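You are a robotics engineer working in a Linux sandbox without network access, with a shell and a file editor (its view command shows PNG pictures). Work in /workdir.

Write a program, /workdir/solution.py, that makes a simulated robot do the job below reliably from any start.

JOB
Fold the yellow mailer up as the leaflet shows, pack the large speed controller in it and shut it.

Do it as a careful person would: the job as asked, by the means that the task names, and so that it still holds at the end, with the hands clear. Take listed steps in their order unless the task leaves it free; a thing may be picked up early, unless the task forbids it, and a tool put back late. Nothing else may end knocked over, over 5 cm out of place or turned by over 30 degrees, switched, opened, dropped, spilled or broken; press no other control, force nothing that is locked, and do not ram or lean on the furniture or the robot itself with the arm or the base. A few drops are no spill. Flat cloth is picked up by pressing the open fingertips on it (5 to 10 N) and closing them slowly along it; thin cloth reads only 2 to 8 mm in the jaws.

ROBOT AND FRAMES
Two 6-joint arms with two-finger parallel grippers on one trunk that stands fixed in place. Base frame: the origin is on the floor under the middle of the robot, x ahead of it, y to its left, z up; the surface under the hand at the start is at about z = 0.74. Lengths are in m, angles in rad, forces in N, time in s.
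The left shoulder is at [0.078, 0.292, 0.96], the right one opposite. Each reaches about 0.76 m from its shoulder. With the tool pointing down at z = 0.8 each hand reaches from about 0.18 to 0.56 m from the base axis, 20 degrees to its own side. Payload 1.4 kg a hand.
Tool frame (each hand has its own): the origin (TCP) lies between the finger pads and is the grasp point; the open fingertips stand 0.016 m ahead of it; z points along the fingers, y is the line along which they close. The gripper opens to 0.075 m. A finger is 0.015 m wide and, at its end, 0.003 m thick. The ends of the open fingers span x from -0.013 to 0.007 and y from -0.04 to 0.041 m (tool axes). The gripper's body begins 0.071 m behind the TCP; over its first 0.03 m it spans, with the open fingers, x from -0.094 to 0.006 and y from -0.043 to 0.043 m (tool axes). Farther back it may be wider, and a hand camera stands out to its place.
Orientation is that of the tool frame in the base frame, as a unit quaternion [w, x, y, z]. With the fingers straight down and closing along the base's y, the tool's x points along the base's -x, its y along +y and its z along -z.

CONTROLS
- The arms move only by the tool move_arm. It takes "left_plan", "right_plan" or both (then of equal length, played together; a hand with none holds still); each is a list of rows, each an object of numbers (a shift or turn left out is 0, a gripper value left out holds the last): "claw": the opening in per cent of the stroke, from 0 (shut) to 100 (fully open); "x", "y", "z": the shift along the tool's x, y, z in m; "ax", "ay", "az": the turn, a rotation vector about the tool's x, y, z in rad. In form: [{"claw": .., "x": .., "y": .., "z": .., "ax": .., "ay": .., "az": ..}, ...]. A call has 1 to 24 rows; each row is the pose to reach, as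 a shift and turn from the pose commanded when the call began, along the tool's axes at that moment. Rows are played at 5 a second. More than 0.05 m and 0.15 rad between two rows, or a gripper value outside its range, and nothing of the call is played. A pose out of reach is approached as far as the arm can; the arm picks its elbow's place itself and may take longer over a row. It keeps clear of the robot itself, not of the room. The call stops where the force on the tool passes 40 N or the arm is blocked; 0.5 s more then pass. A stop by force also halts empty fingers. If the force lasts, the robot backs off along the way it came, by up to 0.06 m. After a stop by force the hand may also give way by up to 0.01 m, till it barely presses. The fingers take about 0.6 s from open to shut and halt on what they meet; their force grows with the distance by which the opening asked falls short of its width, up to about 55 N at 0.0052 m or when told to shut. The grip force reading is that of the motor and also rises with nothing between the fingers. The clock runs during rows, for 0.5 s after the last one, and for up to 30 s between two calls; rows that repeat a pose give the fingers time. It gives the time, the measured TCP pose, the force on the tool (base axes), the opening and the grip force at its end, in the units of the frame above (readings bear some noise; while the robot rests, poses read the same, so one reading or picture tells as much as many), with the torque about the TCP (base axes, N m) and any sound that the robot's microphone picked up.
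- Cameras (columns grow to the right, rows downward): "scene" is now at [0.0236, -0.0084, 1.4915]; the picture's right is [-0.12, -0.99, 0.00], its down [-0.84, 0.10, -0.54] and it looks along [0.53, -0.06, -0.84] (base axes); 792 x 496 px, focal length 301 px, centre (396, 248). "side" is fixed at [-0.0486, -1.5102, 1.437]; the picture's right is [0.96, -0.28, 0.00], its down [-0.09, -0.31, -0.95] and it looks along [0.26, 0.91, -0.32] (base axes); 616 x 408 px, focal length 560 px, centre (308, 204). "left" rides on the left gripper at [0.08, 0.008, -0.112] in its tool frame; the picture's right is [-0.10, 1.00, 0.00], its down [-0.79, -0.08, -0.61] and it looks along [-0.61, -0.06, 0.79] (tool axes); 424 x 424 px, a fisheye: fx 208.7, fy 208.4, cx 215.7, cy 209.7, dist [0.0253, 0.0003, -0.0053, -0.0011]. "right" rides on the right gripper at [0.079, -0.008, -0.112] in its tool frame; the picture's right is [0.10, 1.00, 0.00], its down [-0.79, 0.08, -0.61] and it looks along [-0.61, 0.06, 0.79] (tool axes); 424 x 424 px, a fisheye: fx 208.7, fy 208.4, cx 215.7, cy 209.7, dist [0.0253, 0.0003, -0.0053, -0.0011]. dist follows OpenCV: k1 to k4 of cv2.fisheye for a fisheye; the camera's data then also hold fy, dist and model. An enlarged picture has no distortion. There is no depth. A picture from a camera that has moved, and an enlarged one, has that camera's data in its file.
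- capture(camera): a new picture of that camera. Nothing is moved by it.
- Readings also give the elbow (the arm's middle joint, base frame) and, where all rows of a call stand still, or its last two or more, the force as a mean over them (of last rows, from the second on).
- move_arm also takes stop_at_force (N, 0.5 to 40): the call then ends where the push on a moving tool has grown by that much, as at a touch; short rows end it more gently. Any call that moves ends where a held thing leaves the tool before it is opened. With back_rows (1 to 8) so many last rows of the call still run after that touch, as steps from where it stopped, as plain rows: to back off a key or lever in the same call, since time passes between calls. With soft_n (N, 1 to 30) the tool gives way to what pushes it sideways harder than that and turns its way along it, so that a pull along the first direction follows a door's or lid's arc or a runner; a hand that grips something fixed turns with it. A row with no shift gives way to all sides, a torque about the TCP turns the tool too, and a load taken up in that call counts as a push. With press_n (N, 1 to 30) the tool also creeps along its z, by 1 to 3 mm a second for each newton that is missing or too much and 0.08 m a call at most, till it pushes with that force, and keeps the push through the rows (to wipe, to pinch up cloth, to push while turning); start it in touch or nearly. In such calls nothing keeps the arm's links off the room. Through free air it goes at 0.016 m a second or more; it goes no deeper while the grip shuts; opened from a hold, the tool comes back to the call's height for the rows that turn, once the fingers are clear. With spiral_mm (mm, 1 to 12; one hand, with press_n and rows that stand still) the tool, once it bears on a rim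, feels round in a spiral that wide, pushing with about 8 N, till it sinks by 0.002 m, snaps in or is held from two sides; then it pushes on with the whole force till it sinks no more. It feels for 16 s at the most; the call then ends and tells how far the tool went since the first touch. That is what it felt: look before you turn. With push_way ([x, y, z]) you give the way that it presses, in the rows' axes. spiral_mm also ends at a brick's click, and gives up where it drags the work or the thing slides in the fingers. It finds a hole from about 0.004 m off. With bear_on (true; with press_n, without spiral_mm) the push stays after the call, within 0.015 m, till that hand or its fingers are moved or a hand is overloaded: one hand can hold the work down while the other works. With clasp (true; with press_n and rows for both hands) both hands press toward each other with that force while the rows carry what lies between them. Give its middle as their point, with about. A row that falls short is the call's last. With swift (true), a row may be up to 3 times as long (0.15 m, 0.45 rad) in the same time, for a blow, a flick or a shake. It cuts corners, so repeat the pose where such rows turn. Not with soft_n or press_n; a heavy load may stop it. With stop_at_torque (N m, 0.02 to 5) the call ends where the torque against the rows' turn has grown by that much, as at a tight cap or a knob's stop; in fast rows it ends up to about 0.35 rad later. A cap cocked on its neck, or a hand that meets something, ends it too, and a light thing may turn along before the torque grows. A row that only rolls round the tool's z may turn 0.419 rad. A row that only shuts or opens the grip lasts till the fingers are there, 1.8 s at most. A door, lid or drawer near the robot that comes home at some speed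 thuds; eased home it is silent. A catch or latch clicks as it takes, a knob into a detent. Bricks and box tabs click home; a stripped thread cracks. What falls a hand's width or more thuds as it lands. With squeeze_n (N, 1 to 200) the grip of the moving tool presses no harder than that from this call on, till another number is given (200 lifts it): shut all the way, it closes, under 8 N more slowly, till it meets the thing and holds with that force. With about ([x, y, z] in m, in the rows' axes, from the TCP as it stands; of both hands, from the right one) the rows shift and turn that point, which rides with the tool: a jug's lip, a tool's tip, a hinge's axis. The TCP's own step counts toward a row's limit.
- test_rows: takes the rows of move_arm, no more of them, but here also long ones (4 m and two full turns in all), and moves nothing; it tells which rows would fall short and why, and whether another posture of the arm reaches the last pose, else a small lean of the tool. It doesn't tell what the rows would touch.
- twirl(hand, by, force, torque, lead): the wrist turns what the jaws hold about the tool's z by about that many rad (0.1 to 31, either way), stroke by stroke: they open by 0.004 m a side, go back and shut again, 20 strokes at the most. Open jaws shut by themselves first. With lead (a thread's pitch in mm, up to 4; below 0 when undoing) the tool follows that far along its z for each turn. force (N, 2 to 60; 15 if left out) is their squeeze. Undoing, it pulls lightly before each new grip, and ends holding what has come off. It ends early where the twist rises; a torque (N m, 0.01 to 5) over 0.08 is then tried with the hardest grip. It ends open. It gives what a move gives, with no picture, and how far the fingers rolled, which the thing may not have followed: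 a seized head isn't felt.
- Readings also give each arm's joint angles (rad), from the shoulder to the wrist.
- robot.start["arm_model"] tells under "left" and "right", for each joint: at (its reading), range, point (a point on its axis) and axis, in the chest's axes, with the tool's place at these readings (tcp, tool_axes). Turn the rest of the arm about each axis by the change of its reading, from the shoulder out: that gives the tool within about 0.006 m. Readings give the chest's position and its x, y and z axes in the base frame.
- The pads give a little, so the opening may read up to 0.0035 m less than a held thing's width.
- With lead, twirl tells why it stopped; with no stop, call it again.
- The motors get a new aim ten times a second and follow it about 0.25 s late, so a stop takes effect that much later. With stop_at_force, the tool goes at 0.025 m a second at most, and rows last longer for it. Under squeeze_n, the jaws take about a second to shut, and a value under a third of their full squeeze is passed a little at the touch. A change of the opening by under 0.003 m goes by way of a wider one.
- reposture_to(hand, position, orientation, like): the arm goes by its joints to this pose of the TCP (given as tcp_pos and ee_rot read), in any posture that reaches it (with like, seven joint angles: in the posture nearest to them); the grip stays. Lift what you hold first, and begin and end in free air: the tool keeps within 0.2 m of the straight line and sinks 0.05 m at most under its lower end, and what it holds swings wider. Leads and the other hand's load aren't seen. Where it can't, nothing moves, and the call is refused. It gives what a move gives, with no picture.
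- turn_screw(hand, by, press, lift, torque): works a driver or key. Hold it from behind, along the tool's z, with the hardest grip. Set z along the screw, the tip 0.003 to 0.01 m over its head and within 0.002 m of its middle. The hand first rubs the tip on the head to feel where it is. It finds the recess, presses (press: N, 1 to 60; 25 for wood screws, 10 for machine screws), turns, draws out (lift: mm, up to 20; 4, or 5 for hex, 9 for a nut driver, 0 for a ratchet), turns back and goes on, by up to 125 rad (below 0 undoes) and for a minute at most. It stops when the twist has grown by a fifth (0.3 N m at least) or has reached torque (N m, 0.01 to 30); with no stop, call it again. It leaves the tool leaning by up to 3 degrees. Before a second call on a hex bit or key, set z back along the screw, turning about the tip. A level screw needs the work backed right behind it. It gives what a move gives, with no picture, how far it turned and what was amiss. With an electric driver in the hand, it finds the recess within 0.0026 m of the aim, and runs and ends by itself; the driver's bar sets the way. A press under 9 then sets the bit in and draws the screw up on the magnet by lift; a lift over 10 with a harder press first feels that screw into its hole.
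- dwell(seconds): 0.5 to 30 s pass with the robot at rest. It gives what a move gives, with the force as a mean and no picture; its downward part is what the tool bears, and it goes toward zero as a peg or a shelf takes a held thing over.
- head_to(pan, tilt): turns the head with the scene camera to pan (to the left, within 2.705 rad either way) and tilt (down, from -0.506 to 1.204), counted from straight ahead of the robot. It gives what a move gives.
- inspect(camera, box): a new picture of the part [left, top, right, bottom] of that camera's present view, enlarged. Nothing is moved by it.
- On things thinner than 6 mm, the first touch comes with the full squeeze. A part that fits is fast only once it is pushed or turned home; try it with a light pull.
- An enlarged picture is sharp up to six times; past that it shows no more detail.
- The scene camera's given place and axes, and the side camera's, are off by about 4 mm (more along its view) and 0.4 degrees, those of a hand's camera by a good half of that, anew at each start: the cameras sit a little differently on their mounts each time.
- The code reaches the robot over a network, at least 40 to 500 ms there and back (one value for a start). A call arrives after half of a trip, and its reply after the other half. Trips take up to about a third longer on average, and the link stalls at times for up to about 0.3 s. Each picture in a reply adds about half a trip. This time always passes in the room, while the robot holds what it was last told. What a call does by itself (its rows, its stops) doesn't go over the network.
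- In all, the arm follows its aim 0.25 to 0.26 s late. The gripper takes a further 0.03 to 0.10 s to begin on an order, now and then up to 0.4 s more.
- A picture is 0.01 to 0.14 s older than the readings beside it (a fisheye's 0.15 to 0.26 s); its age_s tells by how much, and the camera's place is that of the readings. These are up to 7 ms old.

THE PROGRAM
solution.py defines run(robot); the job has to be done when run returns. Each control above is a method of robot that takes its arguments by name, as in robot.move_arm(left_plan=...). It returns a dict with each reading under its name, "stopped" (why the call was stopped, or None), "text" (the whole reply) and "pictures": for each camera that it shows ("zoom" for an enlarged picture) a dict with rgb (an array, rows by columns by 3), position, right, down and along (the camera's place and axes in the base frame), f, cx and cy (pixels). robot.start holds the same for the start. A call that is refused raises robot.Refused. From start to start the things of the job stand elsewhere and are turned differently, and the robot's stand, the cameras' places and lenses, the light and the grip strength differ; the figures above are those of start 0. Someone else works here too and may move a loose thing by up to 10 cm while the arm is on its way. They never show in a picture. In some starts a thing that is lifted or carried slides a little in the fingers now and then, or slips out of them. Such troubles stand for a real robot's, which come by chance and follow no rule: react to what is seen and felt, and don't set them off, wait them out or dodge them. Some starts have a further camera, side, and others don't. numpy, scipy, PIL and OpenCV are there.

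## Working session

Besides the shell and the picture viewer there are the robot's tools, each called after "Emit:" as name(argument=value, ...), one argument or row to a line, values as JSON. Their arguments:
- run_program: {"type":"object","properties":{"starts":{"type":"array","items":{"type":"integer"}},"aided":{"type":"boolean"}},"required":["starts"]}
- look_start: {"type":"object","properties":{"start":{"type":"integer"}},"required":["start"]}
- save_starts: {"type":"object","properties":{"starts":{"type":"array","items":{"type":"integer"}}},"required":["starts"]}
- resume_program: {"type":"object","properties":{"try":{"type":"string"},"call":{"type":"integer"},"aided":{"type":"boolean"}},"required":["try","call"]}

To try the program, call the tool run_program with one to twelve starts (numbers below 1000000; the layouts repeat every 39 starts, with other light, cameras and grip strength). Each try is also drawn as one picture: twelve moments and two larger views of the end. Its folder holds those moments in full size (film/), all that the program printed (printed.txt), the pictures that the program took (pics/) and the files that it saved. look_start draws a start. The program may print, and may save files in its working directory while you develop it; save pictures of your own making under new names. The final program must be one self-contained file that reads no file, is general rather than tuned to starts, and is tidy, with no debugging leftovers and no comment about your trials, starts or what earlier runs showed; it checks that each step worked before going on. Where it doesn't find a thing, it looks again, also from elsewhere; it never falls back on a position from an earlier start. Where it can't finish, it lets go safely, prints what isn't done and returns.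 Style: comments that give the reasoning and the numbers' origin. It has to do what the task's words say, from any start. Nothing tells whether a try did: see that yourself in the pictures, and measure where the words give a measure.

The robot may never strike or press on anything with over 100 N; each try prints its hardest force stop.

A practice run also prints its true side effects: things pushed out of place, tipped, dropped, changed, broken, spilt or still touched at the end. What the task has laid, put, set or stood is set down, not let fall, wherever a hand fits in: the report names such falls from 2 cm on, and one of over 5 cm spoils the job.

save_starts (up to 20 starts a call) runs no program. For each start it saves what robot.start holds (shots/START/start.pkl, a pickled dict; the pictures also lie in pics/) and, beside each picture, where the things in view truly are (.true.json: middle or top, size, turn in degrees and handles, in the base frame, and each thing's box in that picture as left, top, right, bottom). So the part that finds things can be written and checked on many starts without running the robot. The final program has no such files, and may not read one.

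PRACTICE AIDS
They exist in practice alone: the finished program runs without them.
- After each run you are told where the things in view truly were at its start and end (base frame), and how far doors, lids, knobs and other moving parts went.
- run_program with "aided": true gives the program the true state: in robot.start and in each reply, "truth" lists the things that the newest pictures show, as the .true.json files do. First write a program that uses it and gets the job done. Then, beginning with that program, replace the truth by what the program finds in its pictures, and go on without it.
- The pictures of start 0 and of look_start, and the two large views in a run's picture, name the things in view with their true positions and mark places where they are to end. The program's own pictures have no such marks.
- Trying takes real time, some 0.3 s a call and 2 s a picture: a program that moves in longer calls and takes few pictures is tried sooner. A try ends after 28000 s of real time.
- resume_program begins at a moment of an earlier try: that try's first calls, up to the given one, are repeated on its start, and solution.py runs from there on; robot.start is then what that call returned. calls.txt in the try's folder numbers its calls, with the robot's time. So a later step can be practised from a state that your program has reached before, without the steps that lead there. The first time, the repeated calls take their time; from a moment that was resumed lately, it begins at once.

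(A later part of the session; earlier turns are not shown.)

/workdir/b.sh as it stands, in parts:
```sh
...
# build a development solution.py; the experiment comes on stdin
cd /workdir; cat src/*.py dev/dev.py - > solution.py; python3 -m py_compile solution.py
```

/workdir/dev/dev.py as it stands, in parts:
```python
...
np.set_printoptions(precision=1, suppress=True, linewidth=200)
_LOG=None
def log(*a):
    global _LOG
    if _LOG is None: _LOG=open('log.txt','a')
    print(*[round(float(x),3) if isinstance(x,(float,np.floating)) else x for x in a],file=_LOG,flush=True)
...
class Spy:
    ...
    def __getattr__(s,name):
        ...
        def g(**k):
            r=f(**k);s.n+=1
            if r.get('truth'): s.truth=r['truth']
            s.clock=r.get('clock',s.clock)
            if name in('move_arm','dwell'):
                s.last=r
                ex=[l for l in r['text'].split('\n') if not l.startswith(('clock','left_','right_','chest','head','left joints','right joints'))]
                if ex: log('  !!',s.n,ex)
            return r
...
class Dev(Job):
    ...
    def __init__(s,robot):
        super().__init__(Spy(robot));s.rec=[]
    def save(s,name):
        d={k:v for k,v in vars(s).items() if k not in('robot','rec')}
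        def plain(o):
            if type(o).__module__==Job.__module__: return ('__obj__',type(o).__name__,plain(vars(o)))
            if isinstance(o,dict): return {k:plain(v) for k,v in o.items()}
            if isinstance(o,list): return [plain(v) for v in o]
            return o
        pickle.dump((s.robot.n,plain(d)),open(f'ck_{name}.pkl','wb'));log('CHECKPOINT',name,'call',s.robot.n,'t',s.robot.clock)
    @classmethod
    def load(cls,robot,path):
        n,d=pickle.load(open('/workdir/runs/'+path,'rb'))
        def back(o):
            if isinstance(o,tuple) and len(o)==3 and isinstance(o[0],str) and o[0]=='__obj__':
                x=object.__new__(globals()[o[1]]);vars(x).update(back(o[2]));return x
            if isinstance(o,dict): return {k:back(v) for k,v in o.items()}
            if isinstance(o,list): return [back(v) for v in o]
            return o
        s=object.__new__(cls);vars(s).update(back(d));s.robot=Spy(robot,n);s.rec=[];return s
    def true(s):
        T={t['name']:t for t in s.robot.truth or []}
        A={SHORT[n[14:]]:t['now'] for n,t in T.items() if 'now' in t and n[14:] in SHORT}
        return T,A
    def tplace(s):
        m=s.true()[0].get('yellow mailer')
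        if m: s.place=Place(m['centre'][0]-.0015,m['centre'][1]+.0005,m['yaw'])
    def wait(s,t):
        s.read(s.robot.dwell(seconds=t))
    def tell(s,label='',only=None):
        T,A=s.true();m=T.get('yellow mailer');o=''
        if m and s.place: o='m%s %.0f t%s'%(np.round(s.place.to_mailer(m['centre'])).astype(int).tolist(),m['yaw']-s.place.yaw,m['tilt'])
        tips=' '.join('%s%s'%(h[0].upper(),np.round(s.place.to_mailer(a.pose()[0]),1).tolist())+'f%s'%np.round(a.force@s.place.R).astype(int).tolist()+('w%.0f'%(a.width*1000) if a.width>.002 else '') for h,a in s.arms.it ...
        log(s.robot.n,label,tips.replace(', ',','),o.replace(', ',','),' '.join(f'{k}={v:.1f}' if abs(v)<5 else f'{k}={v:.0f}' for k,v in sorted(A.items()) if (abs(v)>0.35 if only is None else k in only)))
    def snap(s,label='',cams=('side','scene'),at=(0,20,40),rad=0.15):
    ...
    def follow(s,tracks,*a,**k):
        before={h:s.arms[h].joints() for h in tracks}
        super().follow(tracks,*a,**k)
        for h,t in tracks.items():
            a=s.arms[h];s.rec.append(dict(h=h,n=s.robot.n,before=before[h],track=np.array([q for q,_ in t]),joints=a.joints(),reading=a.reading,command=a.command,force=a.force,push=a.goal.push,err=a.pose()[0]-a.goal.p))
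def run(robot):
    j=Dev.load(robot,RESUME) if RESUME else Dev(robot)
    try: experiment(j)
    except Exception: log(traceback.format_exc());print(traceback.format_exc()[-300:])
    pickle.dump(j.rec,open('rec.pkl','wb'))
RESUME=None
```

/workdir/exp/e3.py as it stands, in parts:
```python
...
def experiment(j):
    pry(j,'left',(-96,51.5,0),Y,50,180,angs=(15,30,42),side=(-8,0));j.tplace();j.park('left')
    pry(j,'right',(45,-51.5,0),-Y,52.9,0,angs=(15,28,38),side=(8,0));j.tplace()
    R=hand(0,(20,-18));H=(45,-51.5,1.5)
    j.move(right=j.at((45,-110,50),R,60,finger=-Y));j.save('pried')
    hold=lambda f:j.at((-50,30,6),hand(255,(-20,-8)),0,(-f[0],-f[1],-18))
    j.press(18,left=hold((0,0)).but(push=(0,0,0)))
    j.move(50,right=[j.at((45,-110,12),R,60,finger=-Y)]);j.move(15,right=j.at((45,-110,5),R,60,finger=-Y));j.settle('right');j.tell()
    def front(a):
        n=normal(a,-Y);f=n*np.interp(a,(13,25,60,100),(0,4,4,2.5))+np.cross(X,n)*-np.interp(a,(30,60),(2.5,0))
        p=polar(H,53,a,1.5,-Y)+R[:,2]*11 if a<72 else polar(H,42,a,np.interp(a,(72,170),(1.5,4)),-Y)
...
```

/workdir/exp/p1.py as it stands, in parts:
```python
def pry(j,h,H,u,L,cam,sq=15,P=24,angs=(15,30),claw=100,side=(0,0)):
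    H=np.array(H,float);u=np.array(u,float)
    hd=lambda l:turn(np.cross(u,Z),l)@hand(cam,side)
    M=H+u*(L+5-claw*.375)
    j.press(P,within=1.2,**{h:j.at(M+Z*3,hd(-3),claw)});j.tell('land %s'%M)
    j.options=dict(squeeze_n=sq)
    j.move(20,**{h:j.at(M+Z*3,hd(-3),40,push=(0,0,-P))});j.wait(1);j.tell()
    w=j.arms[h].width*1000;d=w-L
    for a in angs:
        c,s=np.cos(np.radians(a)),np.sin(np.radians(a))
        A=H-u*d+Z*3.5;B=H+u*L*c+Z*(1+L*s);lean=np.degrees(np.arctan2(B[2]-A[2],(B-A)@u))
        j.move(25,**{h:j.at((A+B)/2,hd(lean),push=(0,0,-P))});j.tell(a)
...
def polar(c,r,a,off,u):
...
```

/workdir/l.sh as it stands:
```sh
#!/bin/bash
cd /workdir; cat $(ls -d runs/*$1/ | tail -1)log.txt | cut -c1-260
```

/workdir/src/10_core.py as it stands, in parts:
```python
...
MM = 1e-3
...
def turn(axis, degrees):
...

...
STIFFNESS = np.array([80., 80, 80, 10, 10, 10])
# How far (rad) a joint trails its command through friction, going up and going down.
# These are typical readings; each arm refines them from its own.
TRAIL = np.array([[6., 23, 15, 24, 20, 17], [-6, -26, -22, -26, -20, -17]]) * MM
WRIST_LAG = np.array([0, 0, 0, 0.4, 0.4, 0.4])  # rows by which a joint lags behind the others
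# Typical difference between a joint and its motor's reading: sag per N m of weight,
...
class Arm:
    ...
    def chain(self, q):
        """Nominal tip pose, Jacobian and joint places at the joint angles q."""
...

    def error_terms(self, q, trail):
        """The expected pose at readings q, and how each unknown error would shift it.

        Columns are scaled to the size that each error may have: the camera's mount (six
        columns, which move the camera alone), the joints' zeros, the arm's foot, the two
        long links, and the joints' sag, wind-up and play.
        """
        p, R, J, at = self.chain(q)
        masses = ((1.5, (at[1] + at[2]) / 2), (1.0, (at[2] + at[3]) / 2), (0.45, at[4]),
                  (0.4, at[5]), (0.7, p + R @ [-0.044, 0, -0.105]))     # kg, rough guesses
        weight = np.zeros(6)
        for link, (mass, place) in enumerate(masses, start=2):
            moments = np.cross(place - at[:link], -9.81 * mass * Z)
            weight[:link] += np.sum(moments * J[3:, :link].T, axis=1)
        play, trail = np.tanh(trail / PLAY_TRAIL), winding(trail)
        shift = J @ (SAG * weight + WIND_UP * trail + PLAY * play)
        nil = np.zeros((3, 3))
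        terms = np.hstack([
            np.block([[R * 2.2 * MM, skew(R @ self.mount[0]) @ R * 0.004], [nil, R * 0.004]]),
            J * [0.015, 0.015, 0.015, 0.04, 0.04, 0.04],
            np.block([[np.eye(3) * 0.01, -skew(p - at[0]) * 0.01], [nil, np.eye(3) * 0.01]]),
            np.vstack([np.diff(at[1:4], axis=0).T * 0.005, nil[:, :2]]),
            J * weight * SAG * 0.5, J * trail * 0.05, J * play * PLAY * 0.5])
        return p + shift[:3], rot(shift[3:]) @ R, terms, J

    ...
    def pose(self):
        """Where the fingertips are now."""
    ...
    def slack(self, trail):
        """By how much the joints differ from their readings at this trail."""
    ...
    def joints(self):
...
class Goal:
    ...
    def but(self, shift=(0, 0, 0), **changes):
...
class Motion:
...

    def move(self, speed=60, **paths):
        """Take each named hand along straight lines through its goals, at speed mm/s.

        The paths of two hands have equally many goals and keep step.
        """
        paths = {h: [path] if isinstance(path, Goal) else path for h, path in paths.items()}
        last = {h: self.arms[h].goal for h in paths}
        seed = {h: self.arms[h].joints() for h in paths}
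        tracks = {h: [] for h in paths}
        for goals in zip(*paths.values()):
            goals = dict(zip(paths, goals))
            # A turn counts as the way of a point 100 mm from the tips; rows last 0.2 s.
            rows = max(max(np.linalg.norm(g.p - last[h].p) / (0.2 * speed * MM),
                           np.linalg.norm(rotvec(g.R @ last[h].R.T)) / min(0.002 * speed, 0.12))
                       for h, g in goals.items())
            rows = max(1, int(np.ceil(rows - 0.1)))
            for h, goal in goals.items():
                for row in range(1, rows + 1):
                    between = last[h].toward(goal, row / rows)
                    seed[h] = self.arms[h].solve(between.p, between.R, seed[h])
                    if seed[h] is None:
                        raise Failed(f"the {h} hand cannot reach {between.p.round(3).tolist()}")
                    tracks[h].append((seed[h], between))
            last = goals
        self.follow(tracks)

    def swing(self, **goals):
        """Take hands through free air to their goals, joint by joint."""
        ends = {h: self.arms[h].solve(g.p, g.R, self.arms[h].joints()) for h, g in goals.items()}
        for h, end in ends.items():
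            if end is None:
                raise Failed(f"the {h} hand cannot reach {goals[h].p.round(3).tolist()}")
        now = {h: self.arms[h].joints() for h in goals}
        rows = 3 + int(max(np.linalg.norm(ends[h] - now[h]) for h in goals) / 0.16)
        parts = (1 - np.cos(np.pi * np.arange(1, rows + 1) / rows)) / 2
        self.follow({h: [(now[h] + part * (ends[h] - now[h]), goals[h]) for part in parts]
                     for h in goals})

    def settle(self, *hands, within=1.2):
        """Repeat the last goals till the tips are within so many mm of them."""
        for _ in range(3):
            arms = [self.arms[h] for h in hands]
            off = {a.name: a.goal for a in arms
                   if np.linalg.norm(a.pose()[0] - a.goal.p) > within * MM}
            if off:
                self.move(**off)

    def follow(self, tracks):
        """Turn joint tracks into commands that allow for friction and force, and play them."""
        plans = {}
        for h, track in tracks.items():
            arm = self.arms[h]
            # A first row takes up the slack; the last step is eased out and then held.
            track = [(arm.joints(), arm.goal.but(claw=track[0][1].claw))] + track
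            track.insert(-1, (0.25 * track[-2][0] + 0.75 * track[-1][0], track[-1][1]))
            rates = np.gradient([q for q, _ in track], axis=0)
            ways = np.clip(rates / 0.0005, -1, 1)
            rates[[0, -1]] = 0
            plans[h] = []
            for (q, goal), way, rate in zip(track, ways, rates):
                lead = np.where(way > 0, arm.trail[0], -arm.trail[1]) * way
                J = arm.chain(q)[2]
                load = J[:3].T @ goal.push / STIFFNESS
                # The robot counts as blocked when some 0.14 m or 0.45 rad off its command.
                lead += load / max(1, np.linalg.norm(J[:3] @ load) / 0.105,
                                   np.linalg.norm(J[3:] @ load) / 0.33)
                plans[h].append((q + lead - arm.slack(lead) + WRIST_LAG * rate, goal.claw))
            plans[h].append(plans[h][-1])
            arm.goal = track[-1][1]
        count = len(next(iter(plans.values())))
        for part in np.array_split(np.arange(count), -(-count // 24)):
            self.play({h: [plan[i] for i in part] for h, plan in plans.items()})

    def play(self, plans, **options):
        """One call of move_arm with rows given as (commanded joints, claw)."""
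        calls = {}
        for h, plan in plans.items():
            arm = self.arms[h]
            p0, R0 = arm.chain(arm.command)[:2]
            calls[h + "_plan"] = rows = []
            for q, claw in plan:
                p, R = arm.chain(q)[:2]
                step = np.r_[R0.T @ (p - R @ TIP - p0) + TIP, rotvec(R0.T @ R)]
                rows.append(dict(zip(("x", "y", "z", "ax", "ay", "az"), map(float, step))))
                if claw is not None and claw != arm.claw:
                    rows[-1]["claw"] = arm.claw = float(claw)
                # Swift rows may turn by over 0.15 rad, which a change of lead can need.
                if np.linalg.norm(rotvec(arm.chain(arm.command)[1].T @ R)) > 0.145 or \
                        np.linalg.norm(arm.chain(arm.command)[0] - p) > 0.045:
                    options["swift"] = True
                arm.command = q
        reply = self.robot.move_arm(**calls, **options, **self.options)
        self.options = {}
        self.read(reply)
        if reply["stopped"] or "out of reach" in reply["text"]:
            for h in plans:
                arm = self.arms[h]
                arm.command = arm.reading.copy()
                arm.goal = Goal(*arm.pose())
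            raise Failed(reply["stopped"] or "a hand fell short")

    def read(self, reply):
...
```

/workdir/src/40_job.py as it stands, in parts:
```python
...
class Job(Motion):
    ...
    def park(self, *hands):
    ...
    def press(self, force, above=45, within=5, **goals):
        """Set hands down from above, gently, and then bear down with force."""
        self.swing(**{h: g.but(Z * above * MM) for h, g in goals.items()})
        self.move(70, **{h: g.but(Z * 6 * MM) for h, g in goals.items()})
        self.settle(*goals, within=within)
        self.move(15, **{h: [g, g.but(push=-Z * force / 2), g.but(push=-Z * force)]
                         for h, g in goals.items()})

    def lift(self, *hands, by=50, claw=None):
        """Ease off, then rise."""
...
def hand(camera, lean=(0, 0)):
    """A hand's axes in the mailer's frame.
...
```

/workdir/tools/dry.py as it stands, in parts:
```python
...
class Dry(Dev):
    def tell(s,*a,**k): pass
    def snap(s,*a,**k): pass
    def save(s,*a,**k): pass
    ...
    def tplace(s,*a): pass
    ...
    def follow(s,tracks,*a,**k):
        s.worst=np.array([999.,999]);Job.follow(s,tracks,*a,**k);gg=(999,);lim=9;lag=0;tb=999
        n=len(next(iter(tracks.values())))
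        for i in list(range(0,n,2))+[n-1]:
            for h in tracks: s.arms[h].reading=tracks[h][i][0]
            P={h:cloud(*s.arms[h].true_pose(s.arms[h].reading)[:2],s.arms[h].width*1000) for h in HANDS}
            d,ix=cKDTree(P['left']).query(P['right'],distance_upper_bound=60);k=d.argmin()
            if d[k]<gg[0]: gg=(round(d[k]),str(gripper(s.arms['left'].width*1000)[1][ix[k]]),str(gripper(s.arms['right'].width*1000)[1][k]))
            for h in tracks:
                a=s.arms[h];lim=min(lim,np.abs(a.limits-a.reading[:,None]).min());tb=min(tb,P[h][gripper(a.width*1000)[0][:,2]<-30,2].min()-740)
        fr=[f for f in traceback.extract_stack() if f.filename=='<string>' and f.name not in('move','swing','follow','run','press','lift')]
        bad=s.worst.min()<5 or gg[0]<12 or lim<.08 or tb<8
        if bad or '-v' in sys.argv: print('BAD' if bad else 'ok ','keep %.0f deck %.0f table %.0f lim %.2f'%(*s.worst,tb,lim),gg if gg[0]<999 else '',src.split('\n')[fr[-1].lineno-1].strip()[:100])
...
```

View /workdir/view/a.png

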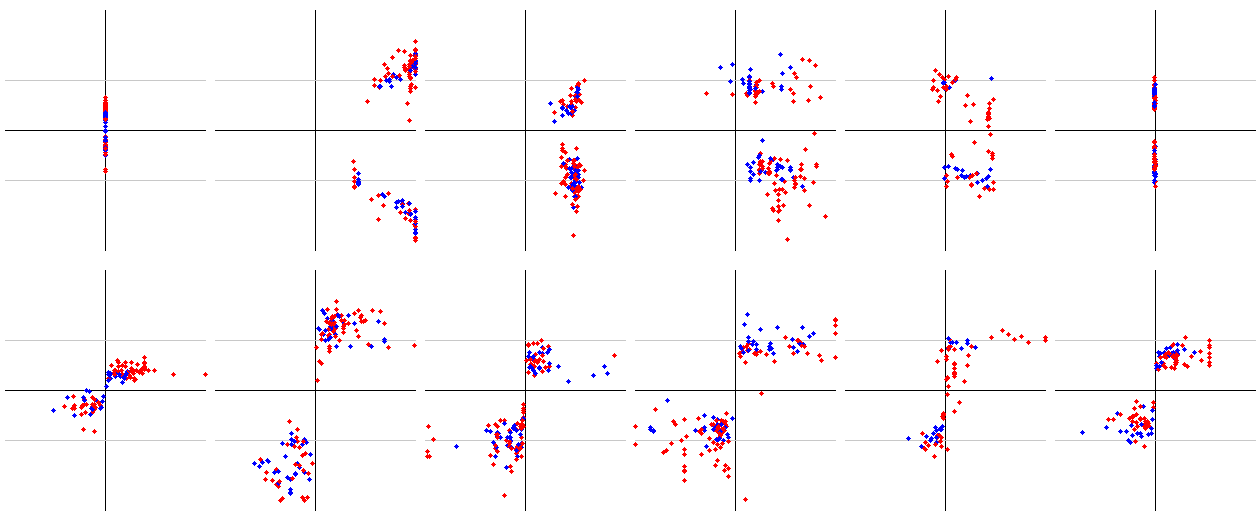

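```bash
cd /workdir; python3 - <<'E'
s=open('src/10_core.py').read()
s=s.replace('''# How far (rad) a joint trails its command through friction, going up and going down.
# These are typical readings; each arm refines them from its own.
TRAIL = np.array([[6., 23, 15, 24, 20, 17], [-6, -26, -22, -26, -20, -17]]) * MM
''','''# How far (rad) a joint trails its command through friction, going up and going down, and
# how much more per N m that it bears.  Typical readings; each arm refines them from its own.
TRAIL = np.array([[6.5, 6, 2, 17, 19, 13], [6.5, 10, 9, 16, 18, 14]]) * MM
TRAIL_PER_LOAD = np.array([0, 2.3, 2.3, 0, 0, 0]) * MM
''')
old=s[s.index('        masses = ((1.5'):s.index('        play, trail = np.tanh')]
s=s.replace(old,'        weight = self.weight(p, R, J, at)\n')
s=s.replace('''    def error_terms(self''','''    @staticmethod
    def weight(p, R, J, at):
        """The torque (N m) of the arm's weight on each joint, from what chain gives."""
'''+old+'''        return weight

    def lead(self, q, way, push):
        """How far the command must lie from q to overcome friction this way and to push."""
        p, R, J, at = self.chain(q)
        load = J[:3].T @ push / STIFFNESS
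        # The robot counts as blocked when some 0.14 m or 0.45 rad off its command.
        load /= max(1, np.linalg.norm(J[:3] @ load) / 0.105, np.linalg.norm(J[3:] @ load) / 0.33)
        borne = np.abs(load * STIFFNESS - self.weight(p, R, J, at))
        return load + way * (np.where(way > 0, *self.trail) + TRAIL_PER_LOAD * borne)

    def error_terms(self''')
old=s[s.index('    def follow(self'):s.index('    def play(self')]
s=s.replace(old,'''    def follow(self, tracks, free):
        """Turn joint tracks into commands that allow for friction and force, and play them.

        Where a track ends in free air, what it misses by corrects the arm's idea of friction.
        """
        plans, last_ways = {}, {}
        for h, track in tracks.items():
            arm = self.arms[h]
            # A first row takes up the slack; the last step is eased out and then held.
            track = [(arm.joints(), arm.goal.but(claw=track[0][1].claw))] + track
            track.insert(-1, (0.25 * track[-2][0] + 0.75 * track[-1][0], track[-1][1]))
            rates = np.gradient([q for q, _ in track], axis=0)
            ways = np.clip(rates / 0.0005, -1, 1)
            rates[[0, -1]] = 0
            plans[h] = []
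            for (q, goal), way, rate in zip(track, ways, rates):
                lead = arm.lead(q, way, goal.push)
                plans[h].append((q + lead - arm.slack(lead) + WRIST_LAG * rate, goal.claw))
            plans[h].append(plans[h][-1])
            arm.goal, last_ways[h] = track[-1][1], ways[-1]
        count = len(next(iter(plans.values())))
        for part in np.array_split(np.arange(count), -(-count // 24)):
            self.play({h: [plan[i] for i in part] for h, plan in plans.items()})
        for h, way in last_ways.items() if free else ():
            short = np.clip((tracks[h][-1][0] - self.arms[h].joints()) * way, -0.008, 0.008)
            self.arms[h].trail += 0.4 * short * [way == 1, way == -1]

''')
s=s.replace("def move(self, speed=60, **paths)","def move(self, speed=60, free=False, **paths)").replace("        self.follow(tracks)\n","        self.follow(tracks, free)\n").replace("                     for h in goals})\n\n    def settle","                     for h in goals}, free=True)\n\n    def settle").replace("self.move(**off)","self.move(free=True, **off)")
open('src/10_core.py','w').write(s)
s=open('src/40_job.py').read()
s=s.replace("self.move(70, **{h: g.but(Z * 6 * MM)","self.move(70, True, **{h: g.but(Z * 6 * MM)")
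open('src/40_job.py','w').write(s)
s=open('dev/dev.py').read()
s=s.replace("s.rec=[];return s","s.rec=[]\n        for a in s.arms.values():\n            if a.trail[1,0]<0: a.trail=TRAIL.copy()\n        return s")
open('dev/dev.py','w').write(s)
s=open('tools/dry.py').read()
s=s.replace("Job.follow(s,tracks,*a,**k)","Job.follow(s,tracks,False)")
open('tools/dry.py','w').write(s)
s=open('exp/e3.py').read()
s=s.replace("Y,50,180,angs=(15,30,42),side=(-8,0))","Y,49,185,angs=(15,30,42))").replace(",side=(8,0)","")
open('exp/e3.py','w').write(s)
E
cat exp/p1.py exp/e3.py | ./b.sh; python3 tools/dry.py | cut -c1-140
```

```text
BAD keep 201 deck 89 table 22 lim 0.04  j.lift(h,claw=100);j.tell('off')
BAD keep 83 deck 4 table 37 lim 0.83  j.move(50,right=[j.at((45,-110,12),R,60,finger=-Y)]);j.move(15,right=j.at((45,-110,5),R,60,finger=-Y
BAD keep 81 deck 4 table 30 lim 0.83  j.move(50,right=[j.at((45,-110,12),R,60,finger=-Y)]);j.move(15,right=j.at((45,-110,5),R,60,finger=-Y
BAD keep 81 deck 3 table 30 lim 0.83  self.move(free=True, **off)
BAD keep 82 deck 4 table 30 lim 0.83  self.move(free=True, **off)
BAD keep 81 deck 5 table 30 lim 0.83  self.move(free=True, **off)
dry done
```

Emit:
resume_program(
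  try="024_start28",
  call=50,
  aided=true,
)

```text
start 28: the program ran to its end; ended at 205 s after 46 calls; force stops 0; side effects: return box is still touched; picture: runs/030_start28/film.png
truly, at the start (base frame, m): yellow mailer middle [0.406, 0.127, 0.741], turned -70.0 degrees; large speed controller middle [0.524, -0.156, 0.758], turned 98.0 degrees; yellow mailer inside top [0.41, 0.128, 0.743], turned -70.0 degrees; blue plug middle [0.372, -0.531, 0.746], turned -180.0 degrees; orange plug middle [0.317, -0.531, 0.746], turned -180.0 degrees; blue lead middle [0.375, -0.415, 0.743]; orange lead middle [0.32, -0.415, 0.743]; red plug middle [0.262, -0.529, 0.746], turned -180.0 degrees; red lead middle [0.265, -0.415, 0.743]; yellow mailer left front ear middle [0.299, 0.197, 0.741], turned to -0.0 degrees (shut 90.0, open 0.0); yellow mailer left outer wall middle [0.369, 0.23, 0.741], turned to -0.0 degrees (shut 90.0, open 0.0); yellow mailer front wall middle [0.333, 0.1, 0.741], turned to 0.0 degrees (shut 90.0, open 0.0); blue plug middle [0.372, -0.298, 0.746], turned 0.0 degrees; yellow mailer left wall top middle [0.359, 0.258, 0.741], turned to -0.0 degrees (shut 90.0, open 0.0); orange plug middle [0.317, -0.298, 0.746], turned 0.0 degrees; yellow mailer left inner wall middle [0.349, 0.285, 0.741], turned to -0.0 degrees (shut 90.0, open 0.0)
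truly, at the end (base frame, m): yellow mailer middle [0.37, 0.078, 0.741], turned -85.0 degrees; large speed controller middle [0.524, -0.156, 0.758], turned 98.0 degrees; yellow mailer inside top [0.374, 0.078, 0.743], turned -85.0 degrees; yellow mailer front wall middle [0.3, 0.071, 0.759], turned to 43.0 degrees (shut 90.0, open 0.0); yellow mailer right outer wall middle [0.381, -0.032, 0.742], turned to 0.1 degrees (shut 90.0, open 0.0); yellow mailer back wall middle [0.448, 0.085, 0.745], turned to 7.5 degrees (shut 90.0, open 0.0); yellow mailer right front ear middle [0.31, -0.031, 0.759], turned to 0.0 degrees (shut 90.0, open 0.0); yellow mailer right back ear middle [0.456, -0.017, 0.745], turned to 0.0 degrees (shut 90.0, open 0.0); yellow mailer right wall top middle [0.383, -0.062, 0.742], turned to 0.3 degrees (shut 90.0, open 0.0); yellow mailer left lid wing middle [0.516, 0.183, 0.754], turned to 0.1 degrees (shut 90.0, open 0.0); yellow mailer lid middle [0.523, 0.092, 0.754], turned to -0.8 degrees (shut 90.0, open 0.0); yellow mailer tuck flap middle [0.595, 0.099, 0.763], turned to 0.0 degrees (shut 90.0, open 0.0); yellow mailer left outer wall middle [0.36, 0.187, 0.742], turned to 0.1 degrees (shut 90.0, open 0.0); yellow mailer right inner wall middle [0.386, -0.09, 0.742], turned to -0.0 degrees (shut 90.0, open 0.0); yellow mailer left front ear middle [0.292, 0.173, 0.759], turned to 1.1 degrees (shut 90.0, open 0.0); yellow mailer left back ear middle [0.437, 0.187, 0.745], turned to -0.2 degrees (shut 90.0, open 0.0)
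truly, parts that move: yellow mailer left front ear turns from 90 (shut) to 0 (open) degrees: -0 at the start, -0 to 1.2 on the way, 1.1 at the end; yellow mailer left outer wall turns from 90 (shut) to 0 (open) degrees: -0 at the start, -0 to 0.7 on the way, 0.1 at the end; yellow mailer front wall turns from 90 (shut) to 0 (open) degrees: 0 at the start, 0 to 79.3 on the way, 43 at the end; yellow mailer left wall top turns from 90 (shut) to 0 (open) degrees: -0 at the start, -0 to 0.3 on the way, 0.3 at the end; yellow mailer left inner wall turns from 90 (shut) to 0 (open) degrees: -0 at the start, -0 to 0.1 on the way, 0.1 at the end; yellow mailer left back ear turns from 90 (shut) to 0 (open) degrees: 0.2 at the start, -0.2 to 11.8 on the way, -0.2 at the end; yellow mailer left lid wing turns from 90 (shut) to 0 (open) degrees: 0.1 at the start, 0.1 to 0.1 on the way, 0.1 at the end; yellow mailer back wall turns from 90 (shut) to 0 (open) degrees: 0 at the start, 0 to 24.8 on the way, 7.5 at the end
                      ~~~~~~^^^^^^^^^^^^^^^^^^^^^^^^^^^^^^^^^^^^^
  File "solution.py", line 745, in snap
    cv2.imwrite(f'snap_{s.robot.n:04d}.jpg',im);s.tell('snap '+label)
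                                                       ~~~~~~~^~~~~~
TypeError: can only concatenate str (not "int") to str
```

```bash
cd /workdir; ./l.sh | sed 's/ [lr][IT]=[-0-9.]*//g'; python3 tools/show.py
```

```text
53 land [-96.  68.   0.] L[-94.6,68.1,3.2]f[0,0,23]w74 m[-2,1,2] -0 t0 
55  L[-94.8,72.4,3.1]f[2,1,22]w63 m[-4,4,2] -0 t0 
56 15 L[-94.7,70.3,8.5]f[1,7,21]w62 m[-4,4,2] -0 t0 B=12 lO=0.5 lbe=7 lfe=0.5
57 30 L[-94.4,67.3,14.3]f[0,6,18]w60 m[-4,3,2] -0 t1 B=25 lO=0.7 lbe=12 lfe=0.7
58 42 L[-92.7,58.2,12.5]f[0,4,11]w33 m[-3,1,2] -1 t0 B=6 lfe=1.2 lid=-1.0
59 off L[-102.4,64.7,69.0]f[0,0,-3]w75 m[-3,0,2] -0 t0 B=6 lfe=1.2 lid=-1.0
64 land [ 45.  -71.9   0. ] R[42.3,-75.7,2.3]f[-3,2,22]w74 m[0,2,1] 0 t0 B=6 lfe=1.2 lid=-1.0
66  R[41.5,-75.4,2.8]f[-3,-1,20]w71 m[0,1,1] 0 t0 B=6 lfe=1.2 lid=-1.0
67 15 R[42.6,-73.2,8.2]f[-2,-5,23]w70 m[0,1,1] 0 t0 B=6 F=13 lfe=1.2 lid=-1.0
68 28 R[42.5,-70.4,14.4]f[1,-5,24]w69 m[0,1,1] 0 t0 B=6 F=27 lfe=1.2 lid=-1.0
69 38 R[41.9,-67.2,18.4]f[-1,-5,23]w65 m[0,1,1] 0 t0 B=6 F=38 lfe=1.2 lid=-1.0
70 off R[44.1,-62.3,68.6]f[0,0,-2]w75 m[1,2,1] 0 t0 B=6 F=13 lfe=1.2 lid=-1.0
CHECKPOINT pried call 71 t 149.3
79  L[-48.2,30.6,6.0]f[1,2,17] R[45.4,-87.4,12.1]f[-3,2,-1]w45 m[0,2,1] 0 t0 B=6 F=13 lfe=1.2 lid=-1.0
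80 30 [ 42.5 -73.4  23.7] L[-49.4,27.7,5.4]f[1,8,16] R[48.3,-78.5,21.6]f[2,-6,-3]w46 m[0,2,1] 0 t0 B=6 F=26 lfe=1.2 lid=-1.0
81 60 [ 42.5 -54.6  43.7] L[-49.2,29.0,5.1]f[2,4,16] R[56.0,-60.4,35.9]f[1,-5,-4]w46 m[2,8,2] 5 t0 B=8 F=44 lfe=1.2 lid=-1.0
82 90 [ 46.2 -32.   50.3] L[-49.1,29.3,5.2]f[0,4,16] R[54.2,-43.9,44.6]f[4,-6,2]w46 m[2,9,1] 5 t0 B=8 F=65 lfe=1.2 lid=-1.0
83 135 [46.2 -2.6 40.2] L[-49.1,30.2,5.4]f[1,5,16] R[52.6,-27.5,28.6]f[4,-8,3]w46 m[3,10,1] 6 t0 B=8 F=79 lfe=1.1
84 175 [46.2 11.4 16. ] L[-48.9,32.9,6.2]f[1,2,16] R[55.1,-22.2,8.4]f[4,-8,9]w46 m[3,11,1] 7 t0 B=8 F=78 lfe=1.1
86 snap front L[-48.9,32.9,6.2]f[1,2,16] R[55.1,-22.2,8.4]f[4,-8,9]w46 m[3,11,1] 7 t0 B=8 F=78 lfe=1.1
88 rest L[-50.5,29.7,54.9]f[0,1,-2] R[59.3,-46.7,97.5]f[0,0,-2]w45 m[4,14,2] 9 t0 B=8 F=43 lfe=1.1 lid=-0.8
CHECKPOINT front call 89 t 187.1
94  L[-100.2,214.5,23.9]f[-1,0,2] R[20.9,-6.4,6.9]f[-1,-1,13] m[1,1,1] 0 t0 B=8 F=43 lfe=1.1 lid=-0.8
Traceback (most recent call last):
  File "solution.py", line 753, in run
    try: experiment(j)
         ~~~~~~~~~~^^^
  File "solution.py", line 797, in experiment
    j.move(60,left=[back(a) for a in A]);j.snap(A[-1],('side',),at=(0,50,80),rad=.2)
                                         ~~~~~~^^^^^^^^^^^^^^^^^^^^^^^^^^^^^^^^^^^^^
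  File "solution.py", line 745, in snap
    cv2.imwrite(f'snap_{s.robot.n:04d}.jpg',im);s.tell('snap '+label)
                                                       ~~~~~~~^~~~~~
TypeError: can only concatenate str (not "int") to str

/workdir/runs/030_start28/ 2
```

```bash
cd /workdir; sed -i "s/s.tell('snap '+label)/s.tell('snap '+str(label))/" dev/dev.py; sed -i "s/'run','press','lift')/'run','press','lift','settle')/" tools/dry.py
cat >> exp/p1.py <<'E'
def normal(a,u): return polar((0,0,0),0,a,-1,u)
def lever(j,h,H,u,L,cam,rest,top=28,P=22,sq=15):
    H=np.array(H,float);u=np.array(u,float)
    c,s=np.cos(np.radians(rest)),np.sin(np.radians(rest))
    d=min(70-L*c-5*s,50);up=L*s
    def goal(lean,w,claw,P):
        R=turn(np.cross(u,Z),lean)@hand(cam)
        return j.at(polar(H-u*d+Z*4.5,w/2,lean,0,u),R,claw,(0,0,-P))
    def width(lean):
        l=np.radians(lean);return d*np.cos(l)+np.sqrt(max(L*L-(up+1.5+d*np.sin(l))**2,0))
    j.press(P,within=1.5,above=30+L*s,**{h:goal(-3,75,100,0)});j.tell('land d=%.0f'%d)
    if rest<48:
        j.options=dict(squeeze_n=sq)
        j.move(20,**{h:goal(-3,width(-3),10,P)});j.wait(.5);j.tell('w %.0f'%width(-3))
        j.move(25,**{h:[goal(l,width(l),10,P) for l in np.linspace(0,top,4)[1:]]});j.tell('w %.0f'%width(top))
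    else:
        j.move(40,**{h:[goal(l,75,100,P) for l in np.linspace(0,top,4)[1:]]});j.tell()
        j.move(20,**{h:[goal(top,w,w/.75,P) for w in range(69,5,-6)]});j.tell();j.wait(3);j.snap('sq',('side',),at=H,rad=.1)
    w=j.arms[h].width*1000
    j.move(60,**{h:[goal(top,x,x/.75,P/2) for x in np.linspace(w,75,4)[1:]]})
    j.lift(h,by=65);j.tell('off');j.tplace()
E
cat exp/p1.py - <<'E' | ./b.sh
RESUME='024_start28/ck_flat.pkl'
def experiment(j):
    lever(j,'left',(-96,51.5,0),Y,49,185,0,top=23)
    lever(j,'left',(-140,-25,0),-X,53.7,270,0);j.park('left')
    lever(j,'right',(140,-25,0),X,53.7,270,0);j.park('right')
    for rest in(0,13,24,31,50,75): lever(j,'left',(-55,-51.5,0),-Y,52.9,180,rest,top=30)
    j.park();j.tplace();j.save('front')
E
python3 tools/dry.py | cut -c1-140
```

```text
BAD keep 372 deck 115 table 29 lim 0.08  j.lift(h,by=65);j.tell('off');j.tplace()
dry done
```

Emit:
resume_program(
  try="024_start28",
  call=50,
  aided=true,
)

```text
start 28: the program ran to its end; ended at 267 s after 73 calls; force stops 1, the hardest at 40 N; side effects: return box is still touched; picture: runs/031_start28/film.png
truly, at the start (base frame, m): yellow mailer middle [0.406, 0.127, 0.741], turned -70.0 degrees; large speed controller middle [0.524, -0.156, 0.758], turned 98.0 degrees; yellow mailer inside top [0.41, 0.128, 0.743], turned -70.0 degrees; blue plug middle [0.372, -0.531, 0.746], turned -180.0 degrees; orange plug middle [0.317, -0.531, 0.746], turned -180.0 degrees; blue lead middle [0.375, -0.415, 0.743]; orange lead middle [0.32, -0.415, 0.743]; red plug middle [0.262, -0.529, 0.746], turned -180.0 degrees; red lead middle [0.265, -0.415, 0.743]; yellow mailer left front ear middle [0.299, 0.197, 0.741], turned to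 -0.0 degrees (shut 90.0, open 0.0); yellow mailer left outer wall middle [0.369, 0.23, 0.741], turned to -0.0 degrees (shut 90.0, open 0.0); yellow mailer front wall middle [0.333, 0.1, 0.741], turned to 0.0 degrees (shut 90.0, open 0.0); blue plug middle [0.372, -0.298, 0.746], turned 0.0 degrees; yellow mailer left wall top middle [0.359, 0.258, 0.741], turned to -0.0 degrees (shut 90.0, open 0.0); orange plug middle [0.317, -0.298, 0.746], turned 0.0 degrees; yellow mailer left inner wall middle [0.349, 0.285, 0.741], turned to -0.0 degrees (shut 90.0, open 0.0)
truly, at the end (base frame, m): yellow mailer middle [0.377, 0.073, 0.741], turned -98.0 degrees; large speed controller middle [0.524, -0.156, 0.758], turned 98.0 degrees; yellow mailer inside top [0.381, 0.072, 0.743], turned -98.0 degrees; yellow mailer left front ear middle [0.325, 0.183, 0.762], turned to 0.8 degrees (shut 90.0, open 0.0); yellow mailer front wall middle [0.31, 0.082, 0.763], turned to 53.7 degrees (shut 90.0, open 0.0); yellow mailer left outer wall middle [0.392, 0.182, 0.742], turned to 1.0 degrees (shut 90.0, open 0.0); yellow mailer left wall top middle [0.396, 0.211, 0.742], turned to 0.6 degrees (shut 90.0, open 0.0); yellow mailer left inner wall middle [0.4, 0.24, 0.747], turned to 7.4 degrees (shut 90.0, open 0.0); yellow mailer left back ear middle [0.466, 0.164, 0.744], turned to -0.1 degrees (shut 90.0, open 0.0); yellow mailer back wall middle [0.454, 0.062, 0.745], turned to 6.9 degrees (shut 90.0, open 0.0); yellow mailer right front ear middle [0.297, -0.019, 0.762], turned to 0.2 degrees (shut 90.0, open 0.0); yellow mailer right outer wall middle [0.362, -0.036, 0.742], turned to 0.4 degrees (shut 90.0, open 0.0); yellow mailer right wall top middle [0.358, -0.066,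 0.742], turned to 0.5 degrees (shut 90.0, open 0.0); yellow mailer right back ear middle [0.438, -0.039, 0.745], turned to 0.0 degrees (shut 90.0, open 0.0); yellow mailer left lid wing middle [0.542, 0.142, 0.754], turned to 0.1 degrees (shut 90.0, open 0.0); yellow mailer lid middle [0.529, 0.052, 0.754], turned to -0.3 degrees (shut 90.0, open 0.0)
truly, parts that move: yellow mailer left front ear turns from 90 (shut) to 0 (open) degrees: -0 at the start, -0 to 0.8 on the way, 0.8 at the end; yellow mailer left outer wall turns from 90 (shut) to 0 (open) degrees: -0 at the start, -0.2 to 1 on the way, 1 at the end; yellow mailer front wall turns from 90 (shut) to 0 (open) degrees: 0 at the start, 0 to 118.2 on the way, 53.7 at the end; yellow mailer left wall top turns from 90 (shut) to 0 (open) degrees: -0 at the start, -0 to 10.4 on the way, 0.6 at the end; yellow mailer left inner wall turns from 90 (shut) to 0 (open) degrees: -0 at the start, -0 to 26.5 on the way, 7.4 at the end; yellow mailer left back ear turns from 90 (shut) to 0 (open) degrees: 0.2 at the start, -0.2 to 0.3 on the way, -0.1 at the end; yellow mailer left lid wing turns from 90 (shut) to 0 (open) degrees: 0.1 at the start, 0.1 to 0.1 on the way, 0.1 at the end; yellow mailer back wall turns from 90 (shut) to 0 (open) degrees: 0 at the start, 0 to 6.9 on the way, 6.9 at the end
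^^^^^^^^^^^^^^^^^^^^^
  File "solution.py", line 330, in play
    raise Failed(reply["stopped"] or "a hand fell short")
<run_path>.Failed: stopped in row 12 (left hand): the force on the tool passed its limit at 40 N (the readings are from after the stop); the commanded pose is now the measured one
```

```bash
cd /workdir; ./l.sh | sed -E 's/ [a-zA-Z]*=-?[01]\.[0-9]//g'; python3 tools/show.py
```

```text
53 land d=21 L[-94.3,68.4,3.4]f[0,-1,21]w74 m[-2,1,2] -0 t0 
55 w 70 L[-95.5,70.9,3.0]f[2,3,19]w64 m[-3,3,2] -0 t0 
56 w 67 L[-92.7,54.4,9.6]f[0,5,12]w29 m[-2,1,2] -0 t0 B=4.6
58 off L[-95.6,66.7,85.1]f[0,0,-2]w75 m[-2,-6,2] -0 t0 B=6
63 land d=16 L[-162.4,-24.7,2.7]f[3,2,20]w75 m[0,2,2] 0 t0 B=6
65 w 70 L[-162.5,-24.6,2.5]f[-3,-1,22]w66 m[-4,1,2] 0 t0 B=6
66 w 67 L[-159.9,-24.8,18.3]f[-5,0,18]w55 m[-2,2,2] 0 t0 B=6 lI=26 lT=10
68 off L[-163.6,-23.7,88.4]f[-1,0,-2]w75 m[2,3,2] 1 t0 B=6 lI=7
73 land d=16 R[159.1,-24.5,3.3]f[-3,1,19]w74 m[0,2,2] 0 t0 B=6
75 w 70 R[158.7,-25.4,3.3]f[1,-1,20]w69 m[2,1,2] 0 t0 B=6
76 w 67 R[160.3,-24.5,17.4]f[4,0,20]w54 m[0,2,2] 0 t0 B=6 rI=25 rT=11
78 off R[161.8,-19.5,86.6]f[1,0,-3]w74 m[-1,1,2] 0 t0 B=6 rI=7
82 land d=17 L[-53.7,-73.0,3.0]f[1,2,22]w75 m[0,2,2] 0 t0 B=6 lI=7
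84 w 70 L[-53.7,-73.0,2.5]f[2,-4,23]w66 m[0,-1,1] 0 t0 B=6 lI=7
85 w 67 L[-54.6,-62.6,16.0]f[-1,-3,18]w44 m[0,1,1] 0 t0 B=6 F=14 lI=7
87 off L[-51.0,-67.3,88.3]f[-1,-1,-2]w75 m[0,2,1] -1 t0 B=6 F=14 lI=7
93 land d=17 L[-53.9,-72.1,3.0]f[0,2,22]w74 m[0,2,1] 0 t0 B=6 F=14 lI=7
95 w 69 L[-53.6,-72.5,2.6]f[2,-4,22]w65 m[1,-1,1] 1 t0 B=6 F=14 lI=7
96 w 63 L[-55.2,-68.4,18.1]f[1,-5,19]w48 m[2,6,1] 0 t0 B=6 F=46 lI=7
98 off L[-52.1,-66.4,88.4]f[-1,1,-2]w75 m[2,7,2] 0 t0 B=6 F=21 lI=7
103 land d=20 L[-53.7,-70.5,3.0]f[1,2,20]w74 m[0,2,2] 0 t0 B=6 F=21 lI=7
105 w 68 L[-53.7,-70.0,2.6]f[1,-4,23]w65 m[1,0,1] 0 t0 B=6 F=21 lI=7
106 w 58 L[-54.9,-65.2,17.6]f[0,-5,23]w47 m[1,7,1] -1 t0 B=6 F=56 lI=7
108 off L[-52.5,-65.7,88.5]f[1,-1,-2]w75 m[1,8,1] -1 t0 B=6 F=26 lI=7
112 land d=22 L[-54.6,-66.1,2.9]f[0,3,21]w75 m[0,2,1] 0 t0 B=6 F=26 lI=7
114 w 67 L[-53.2,-61.7,2.8]f[1,-1,20]w52 m[1,-1,1] 0 t0 B=6 F=48 lI=7
115 w 54 L[-54.9,-46.3,7.7]f[-1,-2,17]w10 m[1,0,1] 0 t0 B=6 F=118 lI=7
117 off L[-52.7,-61.5,87.4]f[0,-1,-2]w75 m[1,2,2] 0 t1 B=6 F=61 lI=7
121 land d=32 L[-53.2,-57.9,3.6]f[1,2,20]w75 m[0,2,2] 0 t0 B=6 F=61 lI=7
122  L[-55.2,-51.8,23.5]f[-1,-6,22]w74 m[0,2,1] 0 t0 B=6 F=61 lI=7
  !! 123 ['stops so far: 1, the hardest at 40 N', 'stopped in row 12 (left hand): the force on the tool passed its limit at 40 N (the readings are from after the stop); the commanded pose is now the measured one']
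Traceback (most recent call last):
  File "solution.py", line 753, in run
    try: experiment(j)
         ~~~~~~~~~~^^^
  File "solution.py", line 799, in experiment
    for rest in(0,13,24,31,50,75): lever(j,'left',(-55,-51.5,0),-Y,52.9,180,rest,top=30)
                                   ~~~~~^^^^^^^^^^^^^^^^^^^^^^^^^^^^^^^^^^^^^^^^^^^^^^^^
  File "solution.py", line 790, in lever
    j.move(20,**{h:[goal(top,w,w/.75,P) for w in range(69,5,-6)]});j.tell();j.wait(3);j.snap('sq',('side',),at=H,rad=.1)
    ~~~~~~^^^^^^^^^^^^^^^^^^^^^^^^^^^^^^^^^^^^^^^^^^^^^^^^^^^^^^^^
  File "solution.py", line 254, in move
    self.follow(tracks, free)
    ~~~~~~~~~~~^^^^^^^^^^^^^^
  File "solution.py", line 748, in follow
    super().follow(tracks,*a,**k)
    ~~~~~~~~~~~~~~^^^^^^^^^^^^^^^
  File "solution.py", line 299, in follow
    self.play({h: [plan[i] for i in part] for h, plan in plans.items()})
    ~~~~~~~~~^^^^^^^^^^^^^^^^^^^^^^^^^^^^^^^^^^^^^^^^^^^^^^^^^^^^^^^^^^^
  File "solution.py", line 330, in play
    raise Failed(reply["stopped"] or "a hand fell short")
<run_path>.Failed: stopped in row 12 (left hand): the force on the tool passed its limit at 40 N (the readings are from after the stop); the commanded pose is now the measured one

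/workdir/runs/031_start28/ 0
```

```bash
cd /workdir; python3 - <<'E'
s=open('dev/dev.py').read()
s=s.replace("def save(s,name):","def save(s,name=None):").replace("return {k:plain(v) for k,v in o.items()}","return {k:plain(v) for k,v in o.items() if k!='rgb'}")
s=s.replace("pickle.dump((s.robot.n,plain(d)),open(f'ck_{name}.pkl','wb'));log('CHECKPOINT',name,'call',s.robot.n,'t',s.robot.clock)",
"CKS[s.robot.n]=pickle.dumps(plain(d))\n        if name: log('CHECKPOINT',name,'call',s.robot.n,'t',s.robot.clock)")
s=s.replace("        n,d=pickle.load(open('/workdir/runs/'+path,'rb'))","""        if isinstance(path,str): n,d=pickle.load(open('/workdir/runs/'+path,'rb'))
        else:
            import glob;n=path[1];d=pickle.loads(pickle.loads(lzma.decompress(open(glob.glob('/workdir/runs/%03d_*/cks.pkl'%path[0])[0],'rb').read()))[n])""")
s=s.replace("_LOG=None","_LOG=None;CKS={}\nimport lzma")
s=s.replace("err=a.pose()[0]-a.goal.p))\n","err=a.pose()[0]-a.goal.p))\n        s.save()\n").replace("m['yaw'])\n    def wait","m['yaw'])\n        s.save()\n    def wait").replace("        T,A=s.true();m=T.get","        s.save();T,A=s.true();m=T.get")
s=s.replace("    pickle.dump(j.rec,","    open('cks.pkl','wb').write(lzma.compress(pickle.dumps(CKS),preset=1))\n    pickle.dump(j.rec,")
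s=s.replace("log(traceback.format_exc());print(traceback.format_exc()[-300:])","log('EXC',[(f.name,f.lineno) for f in traceback.extract_tb(e.__traceback__)[1:]],repr(e)[:200])").replace("except Exception: log","except Exception as e: log")
s=s.replace("if ex: log('  !!',s.n,ex)","if ex: log('  !!',s.n,[e[:110] for e in ex if not e.startswith('stops so far')])")
s=s.replace("abs(v)>0.35","abs(v)>2")
open('dev/dev.py','w').write(s)
s=open('exp/p1.py').read()
s=s.replace("        j.move(20,**{h:[goal(top,w,w/.75,P) for w in range(69,5,-6)]});j.tell();j.wait(3)","        j.options=dict(squeeze_n=200)\n        for W in((69,63,57,51),(45,39,33),(27,21,15)): j.move(20,**{h:[goal(top,w,w/.75,P) for w in W]});j.tell()\n        j.wait(3)")
open('exp/p1.py','w').write(s)
E
cat exp/p1.py - <<'E' | ./b.sh
RESUME='024_start28/ck_flat.pkl'
def experiment(j):
    lever(j,'left',(-96,51.5,0),Y,49,185,0,top=20)
    lever(j,'left',(-140,-25,0),-X,53.7,270,0);j.park('left')
    lever(j,'right',(140,-25,0),X,53.7,270,0);j.park('right')
    for i in range(8):
        rest=j.true()[1].get('F',0)
        if rest>90: break
        lever(j,'left',(-55,-51.5,0),-Y,52.9,180,rest,top=30,sq=15 if i==0 else 11,P=22 if rest<48 else 16)
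    j.park();j.tplace();j.save('front')
E
```

```text
(no output)
```

Emit:
resume_program(
  try="024_start28",
  call=50,
  aided=true,
)

```text
start 28: the program ran to its end; ended at 234 s after 57 calls; force stops 1, the hardest at 40 N; side effects: return box is still touched; return box front is still touched; picture: runs/032_start28/film.png
truly, at the start (base frame, m): yellow mailer middle [0.406, 0.127, 0.741], turned -70.0 degrees; large speed controller middle [0.524, -0.156, 0.758], turned 98.0 degrees; yellow mailer inside top [0.41, 0.128, 0.743], turned -70.0 degrees; blue plug middle [0.372, -0.531, 0.746], turned -180.0 degrees; orange plug middle [0.317, -0.531, 0.746], turned -180.0 degrees; blue lead middle [0.375, -0.415, 0.743]; orange lead middle [0.32, -0.415, 0.743]; red plug middle [0.262, -0.529, 0.746], turned -180.0 degrees; red lead middle [0.265, -0.415, 0.743]; yellow mailer left front ear middle [0.299, 0.197, 0.741], turned to -0.0 degrees (shut 90.0, open 0.0); yellow mailer left outer wall middle [0.369, 0.23, 0.741], turned to -0.0 degrees (shut 90.0, open 0.0); yellow mailer front wall middle [0.333, 0.1, 0.741], turned to 0.0 degrees (shut 90.0, open 0.0); blue plug middle [0.372, -0.298, 0.746], turned 0.0 degrees; yellow mailer left wall top middle [0.359, 0.258, 0.741], turned to -0.0 degrees (shut 90.0, open 0.0); orange plug middle [0.317, -0.298, 0.746], turned 0.0 degrees; yellow mailer left inner wall middle [0.349, 0.285, 0.741], turned to -0.0 degrees (shut 90.0, open 0.0)
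truly, at the end (base frame, m): yellow mailer middle [0.372, 0.078, 0.741], turned -96.0 degrees; large speed controller middle [0.524, -0.156, 0.758], turned 98.0 degrees; yellow mailer inside top [0.376, 0.078, 0.743], turned -96.0 degrees; yellow mailer left front ear middle [0.325, 0.186, 0.766], turned to 0.6 degrees (shut 90.0, open 0.0); yellow mailer front wall middle [0.314, 0.084, 0.767], turned to 73.7 degrees (shut 90.0, open 0.0); yellow mailer left outer wall middle [0.384, 0.188, 0.742], turned to 0.7 degrees (shut 90.0, open 0.0); yellow mailer left wall top middle [0.387, 0.217, 0.742], turned to 0.7 degrees (shut 90.0, open 0.0); yellow mailer left inner wall middle [0.39, 0.246, 0.746], turned to 6.4 degrees (shut 90.0, open 0.0); yellow mailer left back ear middle [0.459, 0.172, 0.744], turned to -0.1 degrees (shut 90.0, open 0.0); yellow mailer back wall middle [0.45, 0.07, 0.744], turned to 5.2 degrees (shut 90.0, open 0.0); yellow mailer right front ear middle [0.304, -0.017, 0.766], turned to 0.1 degrees (shut 90.0, open 0.0); yellow mailer right outer wall middle [0.361, -0.031, 0.742], turned to 0.9 degrees (shut 90.0, open 0.0); yellow mailer right wall top middle [0.358, -0.061, 0.742], turned to 0.5 degrees (shut 90.0, open 0.0); yellow mailer right back ear middle [0.438, -0.031, 0.744], turned to 0.0 degrees (shut 90.0, open 0.0); yellow mailer left lid wing middle [0.536, 0.153, 0.75], turned to 0.1 degrees (shut 90.0, open 0.0); yellow mailer lid middle [0.526, 0.062, 0.75], turned to -0.9 degrees (shut 90.0, open 0.0)
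truly, parts that move: yellow mailer left front ear turns from 90 (shut) to 0 (open) degrees: -0 at the start, -0 to 0.6 on the way, 0.6 at the end; yellow mailer left outer wall turns from 90 (shut) to 0 (open) degrees: -0 at the start, -0.2 to 0.7 on the way, 0.7 at the end; yellow mailer front wall turns from 90 (shut) to 0 (open) degrees: 0 at the start, 0 to 117.5 on the way, 73.7 at the end; yellow mailer left wall top turns from 90 (shut) to 0 (open) degrees: -0 at the start, -0 to 11.1 on the way, 0.7 at the end; yellow mailer left inner wall turns from 90 (shut) to 0 (open) degrees: -0 at the start, -0.2 to 24.9 on the way, 6.4 at the end; yellow mailer left back ear turns from 90 (shut) to 0 (open) degrees: 0.2 at the start, -0.1 to 11.7 on the way, -0.1 at the end; yellow mailer left lid wing turns from 90 (shut) to 0 (open) degrees: 0.1 at the start, 0.1 to 0.1 on the way, 0.1 at the end; yellow mailer back wall turns from 90 (shut) to 0 (open) degrees: 0 at the start, 0 to 24.2 on the way, 5.2 at the end
```

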